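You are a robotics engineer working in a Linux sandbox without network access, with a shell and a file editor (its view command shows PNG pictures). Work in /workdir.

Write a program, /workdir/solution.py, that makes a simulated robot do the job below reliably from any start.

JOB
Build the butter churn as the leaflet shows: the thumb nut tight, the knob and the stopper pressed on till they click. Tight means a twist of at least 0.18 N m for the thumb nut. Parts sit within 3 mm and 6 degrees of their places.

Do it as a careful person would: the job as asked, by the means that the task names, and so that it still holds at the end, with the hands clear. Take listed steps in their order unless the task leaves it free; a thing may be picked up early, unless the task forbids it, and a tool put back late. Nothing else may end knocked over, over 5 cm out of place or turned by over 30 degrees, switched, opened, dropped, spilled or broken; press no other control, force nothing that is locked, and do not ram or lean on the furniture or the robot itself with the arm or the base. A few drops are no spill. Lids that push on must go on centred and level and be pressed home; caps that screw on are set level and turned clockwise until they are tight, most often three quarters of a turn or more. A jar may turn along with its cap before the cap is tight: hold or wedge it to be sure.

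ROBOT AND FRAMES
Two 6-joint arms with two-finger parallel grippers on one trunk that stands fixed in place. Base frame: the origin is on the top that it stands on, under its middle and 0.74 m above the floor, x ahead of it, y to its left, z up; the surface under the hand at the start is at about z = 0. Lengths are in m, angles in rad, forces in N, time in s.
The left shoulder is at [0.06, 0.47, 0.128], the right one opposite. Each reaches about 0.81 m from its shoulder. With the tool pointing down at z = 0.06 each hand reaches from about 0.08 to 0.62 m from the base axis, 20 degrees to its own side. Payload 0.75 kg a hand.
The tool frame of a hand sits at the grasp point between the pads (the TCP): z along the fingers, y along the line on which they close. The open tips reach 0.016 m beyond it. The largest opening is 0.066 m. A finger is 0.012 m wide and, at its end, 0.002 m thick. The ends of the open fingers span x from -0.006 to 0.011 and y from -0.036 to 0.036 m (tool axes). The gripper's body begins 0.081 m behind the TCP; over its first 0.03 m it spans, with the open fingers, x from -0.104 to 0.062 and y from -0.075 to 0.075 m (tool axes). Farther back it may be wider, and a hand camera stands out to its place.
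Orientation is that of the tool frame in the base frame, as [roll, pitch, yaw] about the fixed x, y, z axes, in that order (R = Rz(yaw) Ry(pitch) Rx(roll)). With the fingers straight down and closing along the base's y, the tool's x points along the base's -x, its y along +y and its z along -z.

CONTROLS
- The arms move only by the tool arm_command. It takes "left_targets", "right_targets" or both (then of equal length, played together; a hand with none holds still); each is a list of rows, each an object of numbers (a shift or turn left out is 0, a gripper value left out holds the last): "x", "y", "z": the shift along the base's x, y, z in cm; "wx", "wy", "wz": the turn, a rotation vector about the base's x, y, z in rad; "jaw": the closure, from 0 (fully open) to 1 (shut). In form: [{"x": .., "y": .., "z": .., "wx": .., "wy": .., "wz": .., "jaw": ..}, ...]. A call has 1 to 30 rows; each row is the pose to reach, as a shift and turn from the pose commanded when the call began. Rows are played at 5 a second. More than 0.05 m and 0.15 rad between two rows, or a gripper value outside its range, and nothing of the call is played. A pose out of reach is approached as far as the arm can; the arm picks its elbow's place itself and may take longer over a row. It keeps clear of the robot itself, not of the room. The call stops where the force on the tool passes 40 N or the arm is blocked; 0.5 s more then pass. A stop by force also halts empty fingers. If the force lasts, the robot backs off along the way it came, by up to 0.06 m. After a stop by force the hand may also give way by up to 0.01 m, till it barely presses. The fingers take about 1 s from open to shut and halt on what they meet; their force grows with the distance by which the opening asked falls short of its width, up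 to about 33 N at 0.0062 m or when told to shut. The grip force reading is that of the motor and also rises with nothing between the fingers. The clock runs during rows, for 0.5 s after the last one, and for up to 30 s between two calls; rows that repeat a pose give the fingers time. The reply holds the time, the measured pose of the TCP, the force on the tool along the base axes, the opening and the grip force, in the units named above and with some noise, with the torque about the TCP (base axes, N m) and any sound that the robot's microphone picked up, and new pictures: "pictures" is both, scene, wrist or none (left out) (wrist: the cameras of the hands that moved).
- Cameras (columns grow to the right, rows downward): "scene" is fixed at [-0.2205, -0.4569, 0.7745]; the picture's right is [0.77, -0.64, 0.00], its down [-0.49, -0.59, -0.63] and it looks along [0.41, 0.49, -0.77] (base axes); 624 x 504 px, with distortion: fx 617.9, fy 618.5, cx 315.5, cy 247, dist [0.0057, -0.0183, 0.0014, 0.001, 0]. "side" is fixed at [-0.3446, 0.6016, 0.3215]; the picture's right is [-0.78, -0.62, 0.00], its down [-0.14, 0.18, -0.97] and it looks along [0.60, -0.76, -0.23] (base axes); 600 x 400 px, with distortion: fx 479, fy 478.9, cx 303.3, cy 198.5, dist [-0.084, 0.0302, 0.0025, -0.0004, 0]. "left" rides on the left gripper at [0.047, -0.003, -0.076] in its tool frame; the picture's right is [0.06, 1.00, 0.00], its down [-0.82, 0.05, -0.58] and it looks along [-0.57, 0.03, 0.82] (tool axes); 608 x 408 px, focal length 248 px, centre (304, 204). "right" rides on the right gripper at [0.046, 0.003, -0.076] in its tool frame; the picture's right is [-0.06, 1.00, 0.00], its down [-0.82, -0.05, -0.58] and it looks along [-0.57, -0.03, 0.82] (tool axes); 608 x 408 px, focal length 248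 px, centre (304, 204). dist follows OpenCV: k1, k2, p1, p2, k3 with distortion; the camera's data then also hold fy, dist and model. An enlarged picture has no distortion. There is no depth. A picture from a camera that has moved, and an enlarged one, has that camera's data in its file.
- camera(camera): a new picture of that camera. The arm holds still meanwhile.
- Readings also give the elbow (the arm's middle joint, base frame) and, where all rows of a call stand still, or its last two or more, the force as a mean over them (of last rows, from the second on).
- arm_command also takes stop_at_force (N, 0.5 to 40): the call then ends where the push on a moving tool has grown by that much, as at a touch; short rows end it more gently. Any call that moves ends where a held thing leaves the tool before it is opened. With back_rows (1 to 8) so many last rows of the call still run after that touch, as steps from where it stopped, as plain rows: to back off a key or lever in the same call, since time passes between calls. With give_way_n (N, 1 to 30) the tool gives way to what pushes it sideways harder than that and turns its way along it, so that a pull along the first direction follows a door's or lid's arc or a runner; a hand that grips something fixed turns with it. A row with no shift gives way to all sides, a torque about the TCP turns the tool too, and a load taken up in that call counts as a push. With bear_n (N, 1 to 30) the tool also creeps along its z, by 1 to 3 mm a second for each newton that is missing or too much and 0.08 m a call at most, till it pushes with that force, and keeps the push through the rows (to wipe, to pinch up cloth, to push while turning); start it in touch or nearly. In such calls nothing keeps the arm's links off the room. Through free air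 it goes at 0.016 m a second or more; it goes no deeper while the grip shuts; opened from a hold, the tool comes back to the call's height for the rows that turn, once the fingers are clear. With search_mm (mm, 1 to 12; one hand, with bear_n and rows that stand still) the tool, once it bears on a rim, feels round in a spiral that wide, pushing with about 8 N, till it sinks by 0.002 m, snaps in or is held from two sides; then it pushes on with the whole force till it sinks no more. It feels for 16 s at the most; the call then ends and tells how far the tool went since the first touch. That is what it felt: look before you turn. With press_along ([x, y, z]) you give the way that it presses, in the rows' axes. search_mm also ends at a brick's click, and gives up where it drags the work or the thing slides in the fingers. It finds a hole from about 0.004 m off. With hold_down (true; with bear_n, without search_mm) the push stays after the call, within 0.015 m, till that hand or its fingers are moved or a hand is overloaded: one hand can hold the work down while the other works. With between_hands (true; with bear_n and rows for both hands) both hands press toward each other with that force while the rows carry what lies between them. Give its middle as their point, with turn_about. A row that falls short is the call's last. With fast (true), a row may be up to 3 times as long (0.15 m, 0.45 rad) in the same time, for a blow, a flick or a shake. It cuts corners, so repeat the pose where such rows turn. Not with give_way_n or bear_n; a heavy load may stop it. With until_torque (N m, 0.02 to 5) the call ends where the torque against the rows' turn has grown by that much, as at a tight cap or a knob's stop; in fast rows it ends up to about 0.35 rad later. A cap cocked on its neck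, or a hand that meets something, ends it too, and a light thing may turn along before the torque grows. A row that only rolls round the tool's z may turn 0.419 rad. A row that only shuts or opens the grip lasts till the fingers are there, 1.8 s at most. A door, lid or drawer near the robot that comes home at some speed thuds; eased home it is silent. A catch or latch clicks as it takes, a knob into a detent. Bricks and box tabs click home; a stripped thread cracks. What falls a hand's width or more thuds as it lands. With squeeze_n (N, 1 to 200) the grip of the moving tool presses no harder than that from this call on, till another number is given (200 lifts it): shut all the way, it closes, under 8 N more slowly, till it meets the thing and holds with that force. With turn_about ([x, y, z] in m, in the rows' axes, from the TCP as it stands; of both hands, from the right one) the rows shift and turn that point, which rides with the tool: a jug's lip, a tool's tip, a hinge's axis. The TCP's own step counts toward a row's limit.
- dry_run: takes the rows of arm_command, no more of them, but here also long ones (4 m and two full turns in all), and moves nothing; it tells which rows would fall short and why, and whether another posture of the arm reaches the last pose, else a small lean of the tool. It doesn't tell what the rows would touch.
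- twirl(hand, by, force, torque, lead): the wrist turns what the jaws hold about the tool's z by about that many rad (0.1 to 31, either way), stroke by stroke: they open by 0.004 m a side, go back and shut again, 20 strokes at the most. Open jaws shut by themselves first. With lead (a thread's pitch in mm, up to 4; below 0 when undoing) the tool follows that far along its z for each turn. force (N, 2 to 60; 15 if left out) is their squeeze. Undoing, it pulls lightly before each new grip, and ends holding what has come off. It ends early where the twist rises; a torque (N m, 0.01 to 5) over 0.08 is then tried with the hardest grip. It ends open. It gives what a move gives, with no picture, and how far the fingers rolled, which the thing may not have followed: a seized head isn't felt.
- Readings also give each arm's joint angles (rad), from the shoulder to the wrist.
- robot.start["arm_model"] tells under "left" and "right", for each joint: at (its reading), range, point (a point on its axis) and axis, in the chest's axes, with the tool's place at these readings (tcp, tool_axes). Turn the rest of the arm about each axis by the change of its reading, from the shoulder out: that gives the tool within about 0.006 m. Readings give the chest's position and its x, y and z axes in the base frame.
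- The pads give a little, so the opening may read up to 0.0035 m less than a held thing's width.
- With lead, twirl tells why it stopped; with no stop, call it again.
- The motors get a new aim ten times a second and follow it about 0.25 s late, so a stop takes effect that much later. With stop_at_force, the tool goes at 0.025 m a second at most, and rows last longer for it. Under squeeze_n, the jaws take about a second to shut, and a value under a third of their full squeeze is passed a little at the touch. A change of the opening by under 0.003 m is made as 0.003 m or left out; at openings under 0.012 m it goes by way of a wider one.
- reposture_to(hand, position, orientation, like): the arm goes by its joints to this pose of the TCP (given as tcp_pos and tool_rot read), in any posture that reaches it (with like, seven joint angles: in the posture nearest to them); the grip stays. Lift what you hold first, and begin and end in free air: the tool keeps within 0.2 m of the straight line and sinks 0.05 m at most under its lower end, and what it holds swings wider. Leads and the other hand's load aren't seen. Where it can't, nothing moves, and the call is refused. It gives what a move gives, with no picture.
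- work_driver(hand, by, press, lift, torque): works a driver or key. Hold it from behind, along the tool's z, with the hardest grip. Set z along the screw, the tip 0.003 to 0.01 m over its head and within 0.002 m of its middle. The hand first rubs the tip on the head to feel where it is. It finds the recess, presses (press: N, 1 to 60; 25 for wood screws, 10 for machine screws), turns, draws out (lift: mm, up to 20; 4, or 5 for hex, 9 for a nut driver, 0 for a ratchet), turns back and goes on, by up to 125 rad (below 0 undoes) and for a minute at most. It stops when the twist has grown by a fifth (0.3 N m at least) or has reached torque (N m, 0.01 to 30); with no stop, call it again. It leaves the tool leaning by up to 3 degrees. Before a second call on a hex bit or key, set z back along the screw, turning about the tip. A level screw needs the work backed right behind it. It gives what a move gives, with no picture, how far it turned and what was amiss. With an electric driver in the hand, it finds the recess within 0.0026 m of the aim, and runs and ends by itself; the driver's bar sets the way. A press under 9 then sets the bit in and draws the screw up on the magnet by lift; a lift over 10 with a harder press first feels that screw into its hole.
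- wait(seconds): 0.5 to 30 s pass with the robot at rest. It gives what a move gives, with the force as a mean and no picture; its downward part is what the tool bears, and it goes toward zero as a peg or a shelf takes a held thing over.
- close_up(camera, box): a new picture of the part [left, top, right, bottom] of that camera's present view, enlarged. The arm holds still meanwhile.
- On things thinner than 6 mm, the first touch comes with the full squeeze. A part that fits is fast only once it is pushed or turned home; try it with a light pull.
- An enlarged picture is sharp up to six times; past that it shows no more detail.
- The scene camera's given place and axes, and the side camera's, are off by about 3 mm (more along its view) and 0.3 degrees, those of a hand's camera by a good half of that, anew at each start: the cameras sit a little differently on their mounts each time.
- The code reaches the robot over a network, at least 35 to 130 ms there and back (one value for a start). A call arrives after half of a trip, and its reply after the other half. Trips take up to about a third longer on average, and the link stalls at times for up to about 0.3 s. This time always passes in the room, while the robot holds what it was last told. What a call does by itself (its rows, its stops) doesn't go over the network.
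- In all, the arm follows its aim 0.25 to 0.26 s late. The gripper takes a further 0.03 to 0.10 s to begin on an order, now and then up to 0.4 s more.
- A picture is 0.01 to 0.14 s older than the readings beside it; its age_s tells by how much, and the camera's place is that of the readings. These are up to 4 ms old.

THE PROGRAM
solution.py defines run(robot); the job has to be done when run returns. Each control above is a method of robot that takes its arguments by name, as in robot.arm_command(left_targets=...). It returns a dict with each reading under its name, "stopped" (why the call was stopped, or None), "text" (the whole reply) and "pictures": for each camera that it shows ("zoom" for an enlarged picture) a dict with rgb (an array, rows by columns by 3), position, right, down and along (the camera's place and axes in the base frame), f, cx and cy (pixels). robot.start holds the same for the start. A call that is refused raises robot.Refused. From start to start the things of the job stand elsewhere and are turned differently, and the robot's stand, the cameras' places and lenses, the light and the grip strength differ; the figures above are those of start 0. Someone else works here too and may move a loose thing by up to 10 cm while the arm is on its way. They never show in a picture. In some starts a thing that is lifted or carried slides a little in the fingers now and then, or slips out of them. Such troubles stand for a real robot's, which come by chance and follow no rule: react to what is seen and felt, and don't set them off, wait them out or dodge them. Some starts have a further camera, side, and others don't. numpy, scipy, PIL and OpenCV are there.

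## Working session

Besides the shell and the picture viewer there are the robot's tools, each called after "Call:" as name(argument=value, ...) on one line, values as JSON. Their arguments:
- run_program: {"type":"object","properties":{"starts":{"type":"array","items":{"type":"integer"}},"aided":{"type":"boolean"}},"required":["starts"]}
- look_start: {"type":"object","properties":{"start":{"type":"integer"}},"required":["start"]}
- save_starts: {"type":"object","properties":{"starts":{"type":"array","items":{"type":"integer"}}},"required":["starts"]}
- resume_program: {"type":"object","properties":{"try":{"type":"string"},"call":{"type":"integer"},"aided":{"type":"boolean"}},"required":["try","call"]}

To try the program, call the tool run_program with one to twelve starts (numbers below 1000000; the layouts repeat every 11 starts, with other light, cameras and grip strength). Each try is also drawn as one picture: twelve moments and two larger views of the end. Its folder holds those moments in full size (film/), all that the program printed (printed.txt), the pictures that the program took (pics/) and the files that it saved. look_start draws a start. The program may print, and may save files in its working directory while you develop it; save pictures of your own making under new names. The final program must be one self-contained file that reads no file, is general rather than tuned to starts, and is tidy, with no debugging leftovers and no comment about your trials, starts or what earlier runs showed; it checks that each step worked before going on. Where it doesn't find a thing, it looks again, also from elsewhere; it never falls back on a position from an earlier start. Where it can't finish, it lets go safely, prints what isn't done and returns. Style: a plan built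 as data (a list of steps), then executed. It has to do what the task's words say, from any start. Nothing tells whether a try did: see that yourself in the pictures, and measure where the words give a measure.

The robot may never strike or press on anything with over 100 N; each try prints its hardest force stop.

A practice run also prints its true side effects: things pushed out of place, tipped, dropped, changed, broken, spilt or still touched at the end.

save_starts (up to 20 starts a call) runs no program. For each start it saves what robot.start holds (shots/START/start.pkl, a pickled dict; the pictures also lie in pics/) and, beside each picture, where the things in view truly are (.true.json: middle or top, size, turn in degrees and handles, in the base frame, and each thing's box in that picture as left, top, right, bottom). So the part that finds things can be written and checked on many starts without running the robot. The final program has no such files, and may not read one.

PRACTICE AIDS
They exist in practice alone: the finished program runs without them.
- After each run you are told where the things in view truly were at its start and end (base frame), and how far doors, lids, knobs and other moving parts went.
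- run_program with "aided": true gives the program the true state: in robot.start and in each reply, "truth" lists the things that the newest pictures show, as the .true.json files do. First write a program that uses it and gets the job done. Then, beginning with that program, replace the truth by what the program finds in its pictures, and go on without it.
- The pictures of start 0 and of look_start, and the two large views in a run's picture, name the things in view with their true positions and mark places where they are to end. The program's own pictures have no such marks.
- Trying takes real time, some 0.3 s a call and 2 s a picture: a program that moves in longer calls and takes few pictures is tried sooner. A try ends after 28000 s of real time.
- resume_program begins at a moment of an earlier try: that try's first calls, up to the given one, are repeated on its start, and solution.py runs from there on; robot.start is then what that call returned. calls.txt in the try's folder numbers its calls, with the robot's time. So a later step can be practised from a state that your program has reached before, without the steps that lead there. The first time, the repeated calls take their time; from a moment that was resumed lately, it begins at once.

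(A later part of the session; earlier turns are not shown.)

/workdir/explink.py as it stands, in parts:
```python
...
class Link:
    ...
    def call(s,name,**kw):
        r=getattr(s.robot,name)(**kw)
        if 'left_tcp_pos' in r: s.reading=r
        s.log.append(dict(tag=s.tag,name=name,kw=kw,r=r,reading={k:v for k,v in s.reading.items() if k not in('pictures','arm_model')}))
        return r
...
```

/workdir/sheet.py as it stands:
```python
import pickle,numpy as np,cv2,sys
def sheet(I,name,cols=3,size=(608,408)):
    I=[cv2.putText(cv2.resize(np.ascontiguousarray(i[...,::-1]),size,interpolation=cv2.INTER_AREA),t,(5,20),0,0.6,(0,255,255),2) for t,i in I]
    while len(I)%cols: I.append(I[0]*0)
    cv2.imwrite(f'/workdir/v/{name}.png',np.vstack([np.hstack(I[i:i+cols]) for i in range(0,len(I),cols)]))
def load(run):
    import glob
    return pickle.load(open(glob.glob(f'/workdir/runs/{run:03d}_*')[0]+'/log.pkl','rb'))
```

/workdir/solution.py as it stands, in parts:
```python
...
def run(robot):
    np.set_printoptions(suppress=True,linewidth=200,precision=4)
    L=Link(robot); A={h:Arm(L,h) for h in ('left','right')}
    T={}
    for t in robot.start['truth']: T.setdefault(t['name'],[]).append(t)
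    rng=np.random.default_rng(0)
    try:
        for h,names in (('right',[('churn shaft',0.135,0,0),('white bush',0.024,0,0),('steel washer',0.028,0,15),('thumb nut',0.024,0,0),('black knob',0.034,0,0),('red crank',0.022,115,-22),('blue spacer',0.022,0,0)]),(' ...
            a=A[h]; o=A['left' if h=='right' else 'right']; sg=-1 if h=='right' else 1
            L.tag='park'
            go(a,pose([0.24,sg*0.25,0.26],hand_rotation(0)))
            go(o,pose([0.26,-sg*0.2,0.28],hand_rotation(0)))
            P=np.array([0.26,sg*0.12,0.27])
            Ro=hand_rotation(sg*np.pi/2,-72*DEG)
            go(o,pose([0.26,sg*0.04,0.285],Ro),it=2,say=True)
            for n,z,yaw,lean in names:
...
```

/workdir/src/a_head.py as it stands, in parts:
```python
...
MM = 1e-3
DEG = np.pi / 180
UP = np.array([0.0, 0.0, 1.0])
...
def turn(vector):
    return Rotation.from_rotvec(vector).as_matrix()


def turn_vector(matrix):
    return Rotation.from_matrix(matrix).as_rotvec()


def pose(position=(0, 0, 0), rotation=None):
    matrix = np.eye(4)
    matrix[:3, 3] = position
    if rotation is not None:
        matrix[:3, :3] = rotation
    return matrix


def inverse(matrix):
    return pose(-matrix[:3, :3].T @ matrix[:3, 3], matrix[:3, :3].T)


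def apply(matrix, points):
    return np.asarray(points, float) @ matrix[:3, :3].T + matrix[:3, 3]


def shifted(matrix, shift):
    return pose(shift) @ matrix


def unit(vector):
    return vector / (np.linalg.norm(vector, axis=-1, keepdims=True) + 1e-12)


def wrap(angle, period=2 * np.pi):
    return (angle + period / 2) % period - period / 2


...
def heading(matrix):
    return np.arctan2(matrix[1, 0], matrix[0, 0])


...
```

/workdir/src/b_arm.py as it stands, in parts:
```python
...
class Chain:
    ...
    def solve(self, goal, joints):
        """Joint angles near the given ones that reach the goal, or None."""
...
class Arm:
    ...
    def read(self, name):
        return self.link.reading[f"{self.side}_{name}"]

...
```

View /workdir/v/a.png

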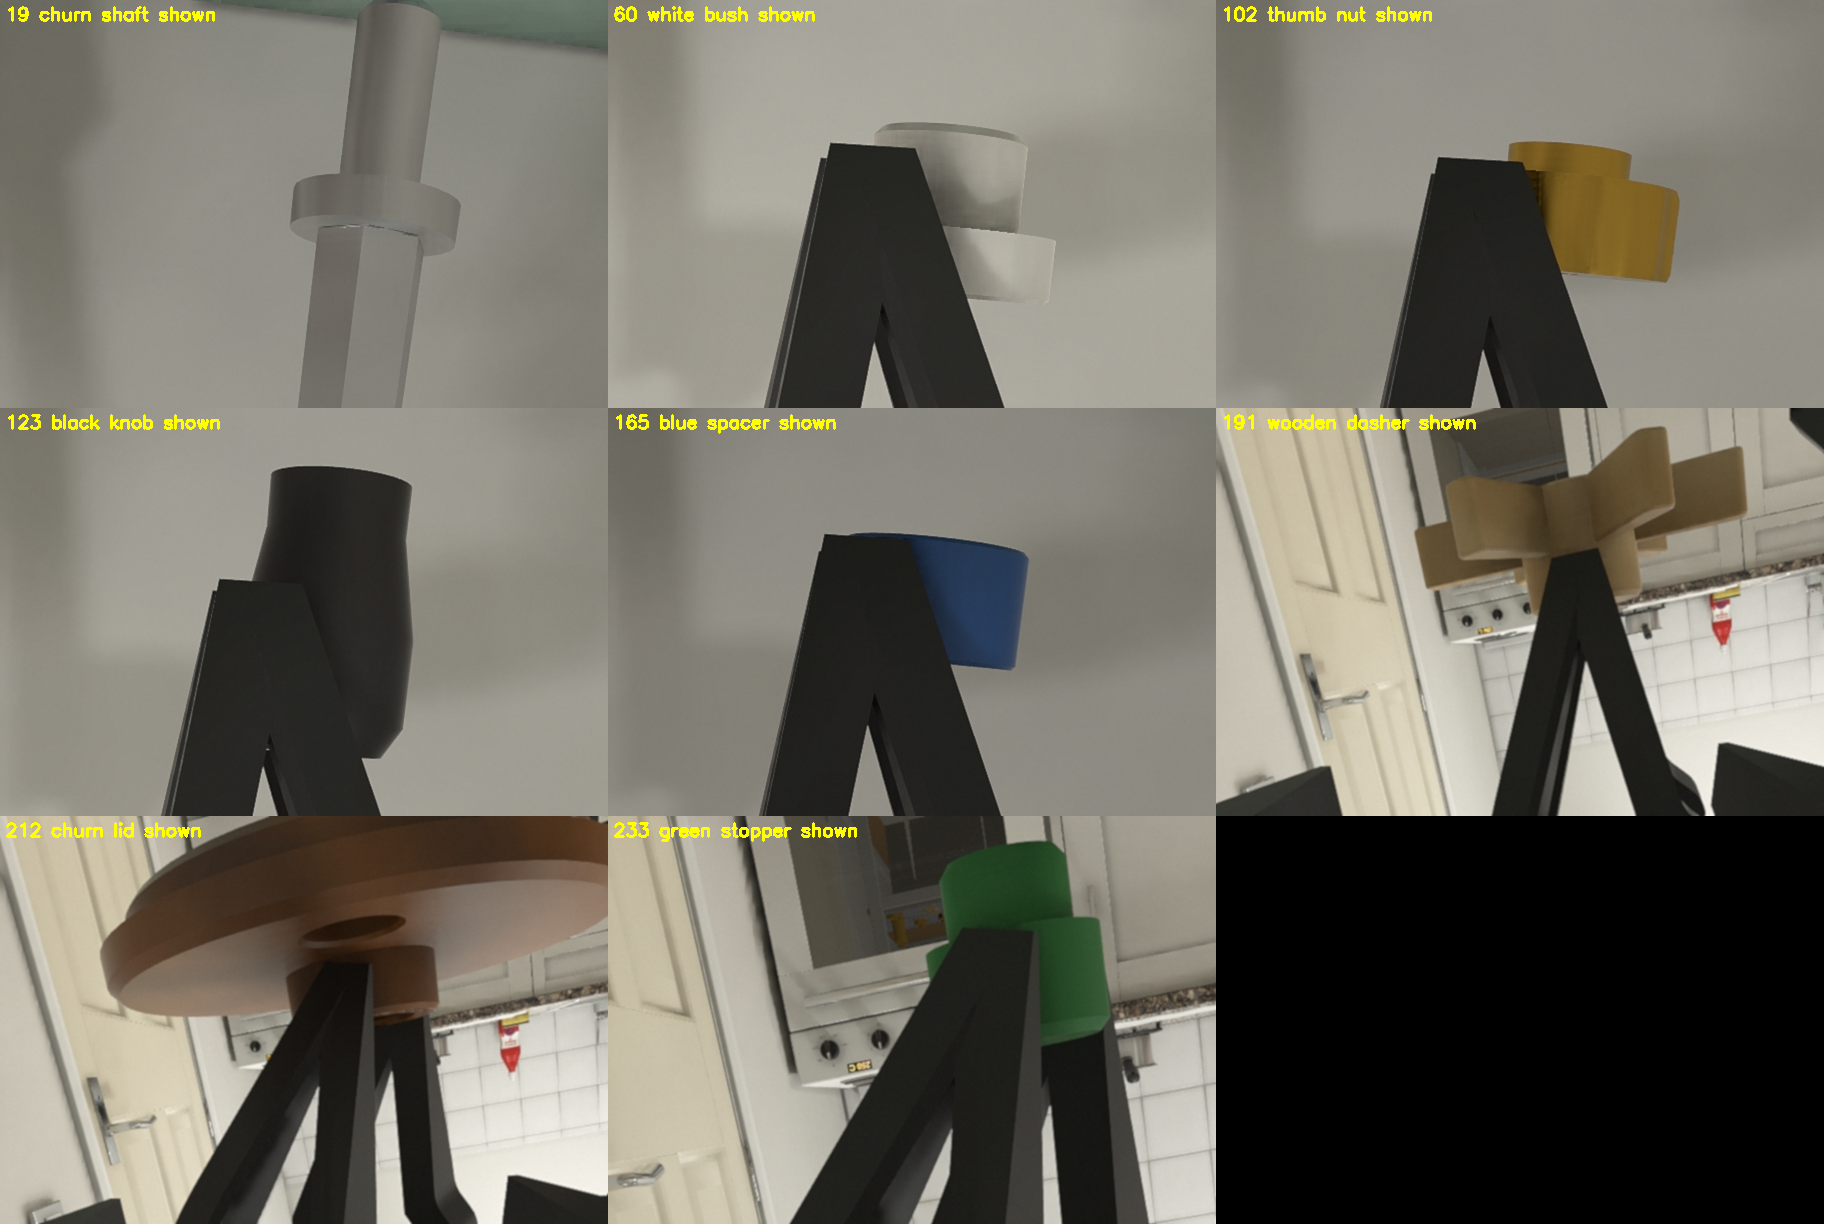

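View /workdir/v/b.png

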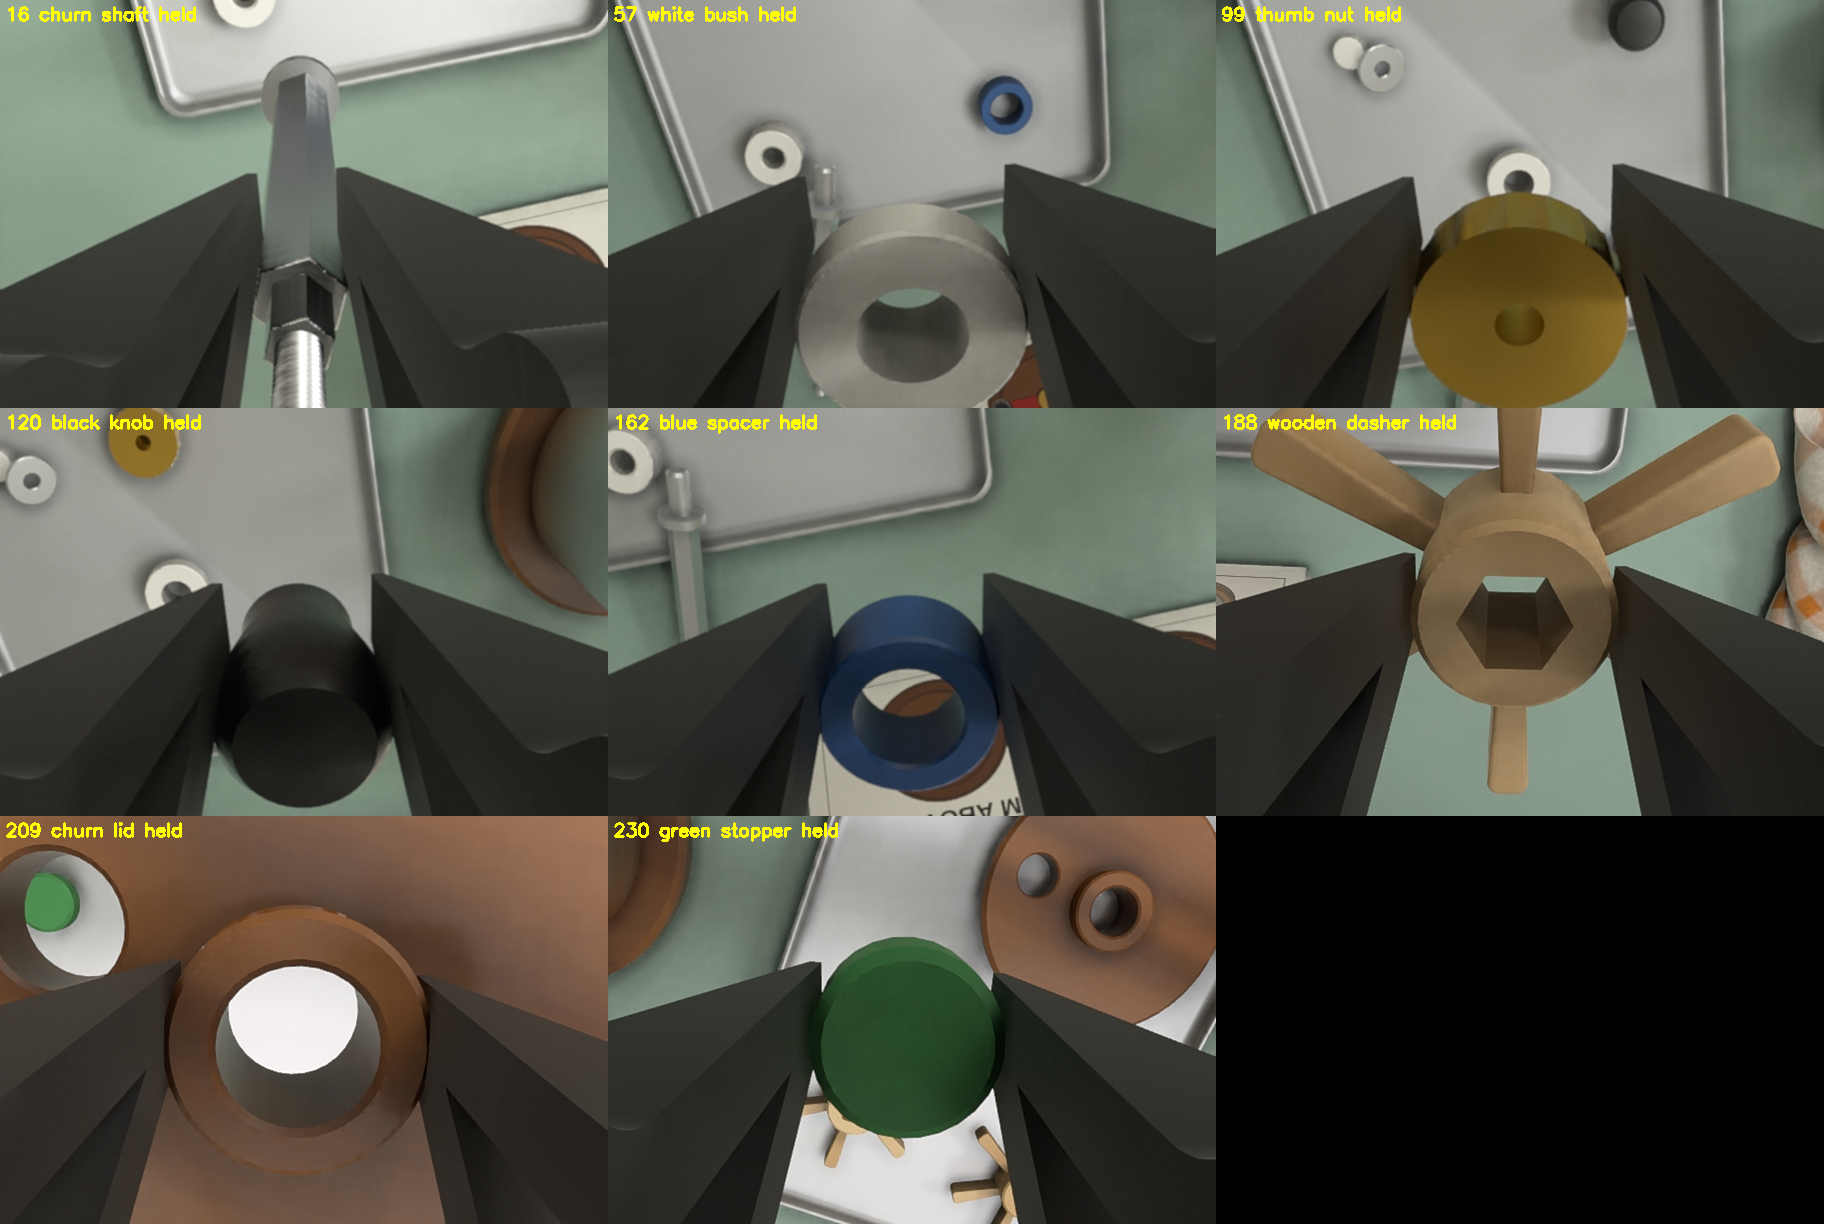

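```bash
cd /workdir
cat > src/c_shapes.py <<'E'


# ---------------------------------------------------------------- shapes (in mm, foot at z = 0)

def hexagon(across_flats):
    angles = np.arange(6) * 60 * DEG + 30 * DEG
    return np.stack([np.cos(angles), np.sin(angles)], 1) * across_flats / np.sqrt(3)


def bar(start, end, width, angle=0.0):
    corners = np.array([[start, -width / 2], [end, -width / 2], [end, width / 2], [start, width / 2]])
    return corners @ turn(UP * angle)[:2, :2].T


def disc(radius, x=0.0, y=0.0):
    angles = np.arange(24) * 15 * DEG
    return np.stack([x + radius * np.cos(angles), y + radius * np.sin(angles)], 1)


class Shape:
    """A turned body, given by its outline in (radius, height), with upright prisms added and cut out.
    Its face is the list of its outlines that lie at the height face_z."""

    GRID = 0.1 * MM

    def __init__(self, outline, prisms=(), holes=(), face_z=None, period=None):
        self.outline = np.array(outline, float) * MM
        self.prisms = [(np.array(p) * MM, low * MM, high * MM) for p, low, high in prisms]
        self.holes = [(np.array(p) * MM, low * MM, high * MM) for p, low, high in holes]
        self.period = period
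        self.height = max([self.outline[:, 1].max()] + [high for _, _, high in self.prisms])
        self.radius = max([self.outline[:, 0].max()] + [np.linalg.norm(p, axis=1).max() for p, _, _ in self.prisms])
        self.face_z = self.height if face_z is None else face_z * MM
        section = np.zeros((int(self.height / self.GRID) + 8, int(self.radius / self.GRID) + 8), np.uint8)
        cv2.fillPoly(section, [np.round(self.outline / self.GRID + [0, 3]).astype(np.int32)], 1)
        self.section = cv2.erode(section, np.ones((5, 5), np.uint8)).astype(bool)
        self.spacing = float(np.clip(self.radius / 22, 0.5 * MM, 2 * MM))
        self.creases = self.find_creases()

    def stroke(self, start, end, spacing=None):
        count = max(1, round(np.linalg.norm(end - start) / (spacing or self.spacing)))
        shares = (np.arange(count)[:, None] + 0.5) / count
        return np.hstack([start + shares * (end - start), np.tile(unit(end - start), (count, 1))])

    def find_creases(self):
        """Points and directions along all the sharp edges."""
        runs = unit(np.roll(self.outline, -1, 0) - self.outline)
        edges = []
        for (radius, z), out, back in zip(self.outline, runs, np.roll(runs, 1, 0)):
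            if radius > 0 and out @ back < np.cos(20 * DEG):
                angles = np.linspace(0, 2 * np.pi, max(48, int(2 * np.pi * radius / self.spacing)), endpoint=False)
                c, s = np.cos(angles), np.sin(angles)
                edges.append(np.stack([radius * c, radius * s, z + 0 * c, -s, c, 0 * c], 1))
        for corners, low, high in self.prisms + self.holes:
            for a, b in zip(corners, np.roll(corners, -1, 0)):
                edges += [self.stroke(np.r_[a, z], np.r_[b, z], min(self.spacing, 0.7 * MM)) for z in (low, high)]
                if len(corners) <= 6:
                    edges.append(self.stroke(np.r_[a, low], np.r_[a, high], max(self.spacing, (high - low) / 30)))
        edges = np.vstack(edges)
        return edges[~self.contains(edges[:, :3])]

    def contours(self, eye):
        """Points and directions along the lines where the turned body curves out of sight."""
        edges = [np.zeros((0, 6))]
        for a, b in zip(self.outline, np.roll(self.outline, -1, 0)):
            outward, upward = unit(np.array([b[1] - a[1], a[0] - b[0]]))
            if outward < 0.3:
                continue
            cosine = (outward * a[0] - upward * (eye[2] - a[1])) / (outward * np.hypot(*eye[:2]) + 1e-12)
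            if abs(cosine) < 1:
                for angle in np.arctan2(eye[1], eye[0]) + np.array([-1, 1]) * np.arccos(cosine):
                    ends = [np.array([r * np.cos(angle), r * np.sin(angle), z]) for r, z in (a, b)]
                    edges.append(self.stroke(*ends, self.spacing / max(0.3, np.hypot(*unit(eye)[:2]))))
        return np.vstack(edges)

    @staticmethod
    def in_prism(points, corners, low, high, margin):
        sides = np.roll(corners, -1, 0) - corners
        normals = unit(np.stack([sides[:, 1], -sides[:, 0]], 1))
        inside = (points[:, 2] > low - margin) & (points[:, 2] < high + margin)
        inside[inside] = (points[inside, :2] @ normals.T < (corners * normals).sum(1) + margin).all(1)
        return inside

    def contains(self, points):
        radii = np.hypot(points[:, 0], points[:, 1])
        near = (radii < self.radius) & (points[:, 2] > 0) & (points[:, 2] < self.height)
        points = points[near]
        inside = self.section[(points[:, 2] / self.GRID + 3.5).astype(int), (radii[near] / self.GRID + 0.5).astype(int)]
        for prism in self.prisms:
            inside |= self.in_prism(points, *prism, -0.15 * MM)
        for hole in self.holes:
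            inside &= ~self.in_prism(points, *hole, 0.15 * MM)
        near[near] = inside
        return near

    def hides(self, points, eye):
        """Which of the points this body hides from the eye, both in its own frame."""
        rays = unit(eye - points)
        rise = np.where(np.abs(rays[:, 2]) < 0.05, 0.05, rays[:, 2])
        ends = np.sort((np.array([0, self.height]) - points[:, 2:]) / rise[:, None], 1)
        closest = -(points[:, :2] * rays[:, :2]).sum(1) / ((rays[:, :2] ** 2).sum(1) + 1e-9)
        chord = self.radius / (np.hypot(rays[:, 0], rays[:, 1]) + 1e-9)
        first = np.maximum(np.maximum(ends[:, 0], closest - chord), 0)
        last = np.maximum(np.minimum(ends[:, 1], closest + chord), first)
        depths = first[:, None] + (last - first)[:, None] * np.linspace(0.02, 1, 70) ** 1.6
        probes = points[:, None] + depths[..., None] * rays[:, None]
        return self.contains(probes.reshape(-1, 3)).reshape(len(points), -1).any(1)

    def edges(self, eye):
        edges = np.vstack([self.creases, self.contours(eye)])
        return edges[~self.hides(edges[:, :3], eye)]
E
cat > src/e_vision.py <<'E'


# ---------------------------------------------------------------- pictures

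class View:
    """A picture with its camera; things are given by their poses in the camera's frame."""

    def __init__(self, picture, opening=None):
        self.rgb = picture["rgb"]
        axes = np.stack([picture["right"], picture["down"], picture["along"]], 1)
        self.given = pose(picture["position"], Rotation.from_matrix(axes).as_matrix())
        self.focal = np.array([picture["f"], picture.get("fy", picture["f"])])
        self.centre = np.array([picture["cx"], picture["cy"]]) - 0.5
        self.distortion = np.array(picture.get("dist", np.zeros(5)), float)
        self.size = np.array(self.rgb.shape[1::-1])
        self.free = np.ones(self.rgb.shape[:2], np.uint8)
        self.image = 16 * np.sqrt(self.rgb.astype(np.float32) + 4)
        self.tensor = gradient_tensor(self.image, 0.9)
        self.faint = max(0.7, 2.0 * float(np.sqrt(np.median(self.tensor[..., 0] + self.tensor[..., 2]))))

    def project(self, points):
        flat = points[..., :2] / np.maximum(points[..., 2:], 1e-3)
        if self.distortion.any():
            k1, k2, p1, p2, k3 = self.distortion[:5]
            x, y = np.clip(flat[..., 0], -1.5, 1.5), np.clip(flat[..., 1], -1.5, 1.5)
            r2 = x * x + y * y
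            radial = 1 + r2 * (k1 + r2 * (k2 + r2 * k3))
            flat = np.stack([x * radial + 2 * p1 * x * y + p2 * (r2 + 2 * x * x),
                             y * radial + p1 * (r2 + 2 * y * y) + 2 * p2 * x * y], -1)
        return flat * self.focal + self.centre

    def shows(self, pixels):
        inside = ((pixels > 2) & (pixels < self.size - 3)).all(-1)
        cells = np.clip(np.round(pixels), 0, self.size - 1).astype(int)
        return inside & (self.free[cells[..., 1], cells[..., 0]] > 0)

    def sample(self, layer, pixels):
        pixels = pixels.astype(np.float32)
        return cv2.remap(layer, pixels[..., 0], pixels[..., 1], cv2.INTER_LINEAR, borderMode=cv2.BORDER_REPLICATE)

    def edge_strength(self, pixels, normals):
        """The contrast across lines with these normals, less the contrast along them."""
        xx, xy, yy = np.moveaxis(self.sample(self.tensor, pixels), -1, 0)
        across = normals[..., 0] ** 2 * xx + 2 * normals[..., 0] * normals[..., 1] * xy + normals[..., 1] ** 2 * yy
        return np.sqrt(np.maximum(across - 3 * (xx + yy - across), 0))


def gradient_tensor(image, blur):
    smooth = cv2.GaussianBlur(image, (0, 0), blur)
    dx, dy = (cv2.Scharr(smooth, cv2.CV_32F, *order) / 32 for order in ((1, 0), (0, 1)))
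    return np.stack([(dx * dx).mean(-1), (dx * dy).mean(-1), (dy * dy).mean(-1)], -1)


def visible_edges(group, placed, blinds=()):
    """The edges of a rigid group of (shape, pose in the group) that the camera can see, in the group's frame."""
    bodies = [(shape, placed @ local) for shape, local in group] + list(blinds)
    found = []
    for index, (shape, local) in enumerate(group):
        edges = shape.edges(inverse(placed @ local)[:3, 3])
        points, directions = apply(local, edges[:, :3]), edges[:, 3:] @ local[:3, :3].T
        for other, (blind, where) in enumerate(bodies):
            if other != index and len(points):
                shown = ~blind.hides(apply(inverse(where) @ placed, points), inverse(where)[:3, 3])
                points, directions = points[shown], directions[shown]
        found.append(np.hstack([points, directions]))
    return np.vstack(found)


def trace(view, edges, placed):
    """Pixels and normals of the edges in a view, and which of them it shows."""
    points = apply(placed, edges[:, :3])
    pixels = view.project(points)
    along = view.project(points + 1e-4 * edges[:, 3:] @ placed[:3, :3].T) - pixels
    length = np.linalg.norm(along, axis=1) * points[:, 2] / view.focal[0] / 1e-4
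    return pixels, unit(along[:, ::-1] * [1, -1]), view.shows(pixels) & (length > 0.15) & (points[:, 2] > 0.01)


def edge_matches(view, edges, placed, pivot, reach):
    """For each edge point the picture's edges along its normal, and how it moves with the pose's six freedoms."""
    pixels, normals, shown = trace(view, edges, placed)
    pixels, normals, points = pixels[shown], normals[shown], edges[shown, :3]
    if len(points) < 8:
        return None
    offsets = np.arange(-np.ceil(reach), np.ceil(reach) + 0.1, 0.5)
    probes = pixels[:, None] + offsets[:, None] * normals[:, None]
    strength = view.edge_strength(probes, normals[:, None]) * view.shows(probes)
    before, middle, after = strength[:, :-2], strength[:, 1:-1], strength[:, 2:]
    peaks = np.where((middle > before) & (middle >= after), middle, 0)
    peaks *= peaks > 0.25 * cv2.dilate(peaks, np.ones((1, 9), np.uint8))
    best = np.argsort(-peaks, 1)[:, :5]
    places = offsets[1:-1] + 0.25 * (before - after) / np.minimum(before - 2 * middle + after, -1e-6)
    peaks, places = np.take_along_axis(peaks, best, 1), np.take_along_axis(places, best, 1)
    moves = [np.tile(axis, (len(points), 1)) for axis in np.eye(3)] + [np.cross(axis, points - pivot) for axis in np.eye(3)]
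    slopes = [((view.project(apply(placed, points + 1e-5 * move)) - pixels) * normals).sum(1) / 1e-5 for move in moves]
    return np.where(peaks > 0, places, 0), peaks ** 2 / (peaks ** 2 + view.faint ** 2), np.stack(slopes, 1)


class Fit:
    """A pose with the share of the model's edges that the picture bears out."""

    def __init__(self, placed, score=0.0, count=0):
        self.pose, self.score, self.count = placed, score, count


def refine(views, group, guess, doubt, reach=4.0, blinds=(), prior=None):
    """Moves a group till its edges lie on the pictures' edges. doubt holds the spreads (x, y, z in m and three
    turns in rad, about the first shape's face) by which it may differ from prior, or from the guess."""
    prior = guess if prior is None else prior
    pivot = apply(group[0][1], UP * group[0][0].face_z)
    stiffness = np.diag(1 / np.square(doubt))
    placed, score, count = guess, 0.0, 0
    edges = visible_edges(group, placed, blinds)
    for lap, spreads in enumerate((np.geomspace(max(reach / 2, 1.2), 1.2, 8), [1.2, 1.0, 0.8, 0.8], [0.7] * 4)):
        if lap == 1:
            edges = visible_edges(group, placed, blinds)
        matches = [edge_matches(view, edges, placed, pivot, 2.5 * spreads[0] + 1) for view in views]
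        matches = [match for match in matches if match]
        if not matches:
            return Fit(guess)
        places, strengths, slopes = (np.vstack(part) for part in zip(*matches))
        back = inverse(placed) @ prior
        pull = np.r_[apply(back, pivot) - pivot, turn_vector(back[:3, :3])]
        step, count = np.zeros(6), len(places)
        for spread in spreads:
            weights = strengths * np.exp(-0.5 * ((places - (slopes @ step)[:, None]) / spread) ** 2)
            score = float(weights.max(1).mean())
            weights *= strengths / (weights.sum(1, keepdims=True) + 0.15) / spread ** 2 * min(1.0, 250 / count)
            step = np.linalg.solve(slopes.T @ (weights.sum(1)[:, None] * slopes) + stiffness,
                                   slopes.T @ (weights * places).sum(1) + stiffness @ pull)
        placed = placed @ pose(pivot + step[:3], turn(step[3:])) @ pose(-pivot)
    return Fit(placed, score, count)


def face_matches(view, shape, guess, span, scales=(1.0,), keep=3, colour=None):
    """Looks over the plane of a shape's face for its outline; gives the likeliest poses."""
    face = shape.creases[np.abs(shape.creases[:, 2] - shape.face_z) < 1e-5]
    if shape.period:
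        face = face[np.abs((face[:, :2] * face[:, 3:5]).sum(1)) < 1e-6]
    face = face[::max(1, len(face) // 120)]
    radius = np.hypot(face[:, 0], face[:, 1]).max()
    middle = apply(guess, UP * shape.face_z)
    cell = max(min(radius / 22, 0.8 * MM), 0.7 * middle[2] / view.focal[0], span / 300)
    border, half = int(radius * max(scales) / cell) + 2, int(span / cell)
    ticks = np.arange(-half - border, half + border + 1) * cell
    plane = np.stack([*np.meshgrid(ticks, ticks), np.full((len(ticks),) * 2, shape.face_z)], -1)
    pixels = view.project(apply(guess, plane))
    shrink = cell * view.focal[0] / middle[2]
    image = view.sample(cv2.GaussianBlur(view.image, (0, 0), max(0.3, 0.4 * shrink)), pixels)
    shown = cv2.erode(view.shows(pixels).astype(np.float32), np.ones((3, 3), np.uint8))
    xx, xy, yy = np.moveaxis(gradient_tensor(image, 0.8), -1, 0)
    layers = []
    for angle in np.arange(12) * 15 * DEG:
        across = np.cos(angle) ** 2 * xx + np.sin(2 * angle) * xy + np.sin(angle) ** 2 * yy
        layer = np.sqrt(np.maximum(across - 3 * (xx + yy - across), 0))
        layers.append(shown * layer / (layer + 2.5 * view.faint) + 0.12 * (1 - shown))
    bins = np.round(np.arctan2(-face[:, 3], face[:, 4]) / (15 * DEG)).astype(int) % 12
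    width = 2 * half + 1
    scores = np.zeros((len(scales), width, width), np.float32)
    for score, scale in zip(scores, scales):
        for (column, row), index in zip(np.round(face[:, :2] * scale / cell).astype(int) + border, bins):
            score += layers[index][row:row + width, column:column + width]
    if colour is not None:
        ring = np.zeros((2 * border + 1,) * 2, np.float32)
        cv2.circle(ring, (border, border), int(0.85 * radius / cell), 1.0, 1)
        likeness = cv2.filter2D(colour(image ** 2 / 256 - 4).astype(np.float32), -1, ring / ring.sum())
        scores *= 0.15 + likeness[border:-border, border:-border]
    found = []
    for _ in range(keep):
        index, row, column = np.unravel_index(scores.argmax(), scores.shape)
        seen = apply(guess, [(column - half) * cell, (row - half) * cell, shape.face_z])
        found.append(shifted(guess, seen / scales[index] - middle))
        gap = 3 if span < 30 * MM else int(radius / cell)
        scores[:, max(row - gap, 0):row + gap + 1, max(column - gap, 0):column + gap + 1] = 0
    return found


def best_turn(view, shape, placed, span, blinds=()):
    """Turns a shape about its axis to where its edges lie best on the picture's."""
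    scores, angles = [], np.arange(-span, span + 1e-6, min(2 * DEG, max(0.7 * DEG, 0.6 * MM / shape.radius)))
    for index, angle in enumerate(angles):
        turned = placed @ pose(rotation=turn(UP * angle))
        if index % 8 == 0:
            edges = visible_edges([(shape, np.eye(4))], turned @ pose(rotation=turn(UP * 4 * (angles[1] - angles[0]))), blinds)
            radial = np.abs((edges[:, :2] * edges[:, 3:5]).sum(1)) > 1e-6
            edges = edges[radial | (np.abs(edges[:, 5]) > 0.99)]
        pixels, normals, shown = trace(view, edges, turned)
        probes = pixels[:, None] + np.arange(-1.5, 2)[:, None] * normals[:, None]
        strength = view.edge_strength(probes, normals[:, None]).max(1)[shown] if len(edges) else np.zeros(0)
        scores.append((strength / (strength + 2 * view.faint)).sum() / (len(strength) + 20))
    return placed @ pose(rotation=turn(UP * angles[np.argmax(scores)]))
E
cat > geo.py <<'E'
G=dict(
 spacer=dict(R=12,H=14,r=7.3,c=0.6,ci=0.5),
 bush=dict(R=15,H=20,r=7.3,c=0.6,Rs=9.8,Hs=12,cs=1.0),
 washer=dict(R=11,H=3,r=3.4,c=0.5,ci=0.5),
 nut=dict(R=14.5,H=15,r=3.3,Rb=8,Hb=4),
 knob=dict(R0=8.7,z1=7,R2=11.5,z2=20,R3=10.6,z3=30,R4=8.3,H=34),
 stopper=dict(R=12,H=24,c=1.5,Rs=8.7,Hs=10,cs=1.5),
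 dasher=dict(R=12,H=24,c=1.2,af=12.5,L=37,w=4.5,Hp=14),
 lid=dict(R=56,H=28,Rb=16,cb=1.2,r=10.2,ci=1.0,Hd=15,cd=2,Hl=6,Rl=49,hx=34,hr=9),
 crank=dict(R=11,H=12,c=0.6,af=8.5,L=65,w=15,Ha=10,px=56,pr=3,Hp=24),
 shaft=dict(rf=4.5,zf=18,zc=22,af=12,zs=124,af2=8,zt=134,rt=3,ct=1.0),
 pot=dict(Rb=70,Hb=15,cb=3,Ro=53,Ri=50,H=116,zf=19,Rs=10,Hs=35,rs=4.8,cs=1.2),
)
def make(n,g=None):
    from types import SimpleNamespace as NS
    g=NS(**(g or G[n])); S=Shape
    if n=='spacer': return S([(g.r+g.ci,0),(g.R-g.c,0),(g.R,g.c),(g.R,g.H-g.c),(g.R-g.c,g.H),(g.r+g.ci,g.H),(g.r,g.H-g.ci),(g.r,g.ci)])
    if n=='washer': return S([(g.r+g.ci,0),(g.R-g.c,0),(g.R,g.c),(g.R,g.H-g.c),(g.R-g.c,g.H),(g.r+g.ci,g.H),(g.r,g.H-g.ci),(g.r,g.ci)])
    if n=='bush': return S([(g.r,0),(g.Rs-g.cs,0),(g.Rs,g.cs),(g.Rs,g.Hs),(g.R,g.Hs),(g.R,g.H-g.c),(g.R-g.c,g.H),(g.r,g.H)])
    if n=='nut': return S([(g.r,0),(g.Rb,0),(g.Rb,g.Hb),(g.R,g.Hb),(g.R,g.H),(g.r,g.H)])
    if n=='knob': return S([(0,0),(g.R0,0),(g.R0,g.z1),(g.R2,g.z2),(g.R3,g.z3),(g.R4,g.H),(0,g.H)])
    if n=='stopper': return S([(0,0),(g.Rs-g.cs,0),(g.Rs,g.cs),(g.Rs,g.Hs),(g.R,g.Hs),(g.R,g.H-g.c),(g.R-g.c,g.H),(0,g.H)])
    if n=='dasher': return S([(0,0),(g.R,0),(g.R,g.H-g.c),(g.R-g.c,g.H),(0,g.H)],[(bar(11,g.L,g.w,k*60*DEG),0,g.Hp) for k in range(6)],[(hexagon(g.af),0,g.H)],period=60*DEG)
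    if n=='lid': return S([(g.r,0),(g.Rl,0),(g.Rl,g.Hl),(g.R,g.Hl),(g.R,g.Hd-g.cd),(g.R-g.cd,g.Hd),(g.Rb,g.Hd),(g.Rb,g.H-g.cb),(g.Rb-g.cb,g.H),(g.r+g.ci,g.H),(g.r,g.H-g.ci)],holes=[(disc(g.hr,g.hx),0,g.Hd)],period=360*DEG)
    if n=='crank': return S([(0,0),(g.R,0),(g.R,g.H-g.c),(g.R-g.c,g.H),(0,g.H)],[(bar(7,g.L,g.w),0,g.Ha),(disc(g.pr,g.px),g.Ha,g.Hp)],[(hexagon(g.af),0,g.H)],face_z=g.H,period=360*DEG)
    if n=='shaft': return S([(0,0),(g.rf,0),(g.rf,g.zf),(10,g.zf),(10,g.zc),(g.rt,g.zc),(g.rt,154-g.ct),(g.rt-g.ct,154),(0,154)],[(hexagon(g.af),g.zc,g.zs),(hexagon(g.af2),g.zs,g.zt)],period=60*DEG)
    if n=='pot': return S([(0,0),(g.Rb,0),(g.Rb,g.Hb-g.cb),(g.Rb-g.cb,g.Hb),(g.Ro-1,g.Hb),(g.Ro-1,g.H-3),(g.Ro,g.H),(g.Ri,g.H),(g.Ri,g.zf),(g.Rs,g.zf),(g.Rs,g.Hs),(g.rs+g.cs,g.Hs),(g.rs,g.Hs-g.cs),(g.rs,g.zf),(0,g.zf)])
def overlay(view,group,placed,blinds=(),img=None,col=(0,255,0),k=1):
    img=cv2.resize(view.rgb,None,fx=k,fy=k,interpolation=cv2.INTER_CUBIC) if img is None else img
    px,n,sh=trace(view,visible_edges(group,placed,blinds),placed)
    for p in px[sh]: cv2.circle(img,tuple(np.round(((p+.5)*k-.5)*16).astype(int).tolist()),9,col,-1,cv2.LINE_AA,4)
    return img
E
cat > dev.py <<'E'
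import pickle,glob,time,sys
for f in ('src/a_head.py','src/b_arm.py','src/c_shapes.py','src/e_vision.py','geo.py'): exec(open('/workdir/'+f).read())
from sheet import *
np.set_printoptions(suppress=True,linewidth=200,precision=3)
I4=np.eye(4)
NAMES={'churn pot':'pot','churn shaft':'shaft','wooden dasher':'dasher','blue spacer':'spacer','churn lid':'lid','white bush':'bush','red crank':'crank','steel washer':'washer','green stopper':'stopper','thumb nut':'nut','black knob':'knob'}
def true_pose(t):
    n=NAMES[t['name']]; T=pose([*t['centre'][:2],t['foot_top_z'][0]],turn(UP*t['yaw']*DEG))
    if n=='crank': T=T@pose([-0.027,0,0])
    if n in('dasher','shaft'): T=T@pose(rotation=turn(UP*30*DEG))
    return T
E
cat > t1.py <<'E'
exec(open('dev.py').read())
L=load(3); T={}
for t in L[0]['r']['truth']:
    if t['name'] in NAMES: T.setdefault(NAMES[t['name']],true_pose(t))
out=[]
for e in L:
    nm=e['tag'].replace(' zoom','')
    if nm in NAMES and (('zoom' in e['tag'] and nm not in('green stopper',)) or nm=='red crank'):
        n=NAMES[nm]; v=View(list(e['r']['pictures'].values())[0]); S=make(n); g=inverse(v.given)@T[n]; t0=time.time()
        fits=[]
        for c in face_matches(v,S,g,0.02,np.linspace(0.9,1.1,11)):
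            if S.period: c=best_turn(v,S,c,S.period/2)
            fits.append(refine([v],[(S,I4)],c,[.005]*3+[.06,.06,.1],reach=6))
        f=max(fits,key=lambda f:f.score); W=v.given@f.pose
        print(n,[round(f.score,2) for f in fits],'dp',(apply(W,UP*S.face_z)-apply(T[n],UP*S.face_z))*1e3,'axis',W[:2,2]/DEG,'yaw',round(wrap(heading(W)-heading(T[n]))/DEG,1),round(time.time()-t0,2))
        out.append((n,overlay(v,[(S,I4)],f.pose)))
sheet(out,'a')
E
python3 t1.py
```

```text
shaft [0.47, 0.19, 0.25] dp [-4.686  3.427  0.078] axis [ 0.31  -1.247] yaw -2.3 0.28
spacer [0.7, 0.17, 0.2] dp [-3.84   1.637  1.806] axis [ 0.813 -0.949] yaw -0.1 0.05
bush [0.68, 0.18, 0.15] dp [-4.704  2.158  1.695] axis [ 0.401 -0.878] yaw -1.1 0.05
washer [0.71, 0.32, 0.35] dp [-4.647  2.383  1.338] axis [ 1.486 -0.809] yaw -0.1 0.04
nut [0.79, 0.26, 0.15] dp [-5.204  1.524  1.236] axis [ 1.678 -0.431] yaw 2.8 0.03
knob [0.64, 0.34, 0.27] dp [-7.929  1.538  8.978] axis [-0.534 -0.282] yaw -0.4 0.03
crank [0.54, 0.55, 0.55] dp [-7.346 -0.618 11.515] axis [-3.966 -4.988] yaw -0.5 1.27
pot [0.39, 0.29, 0.23] dp [-3.418  1.808  0.056] axis [1.727 0.298] yaw -0.1 0.06
dasher [0.22, 0.33, 0.2] dp [0.669 9.528 8.372] axis [-1.735 -4.167] yaw 2.2 0.54
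lid [0.48, 0.2, 0.15] dp [6.491 9.294 3.45 ] axis [-1.604 -2.835] yaw 2.2 1.22
```

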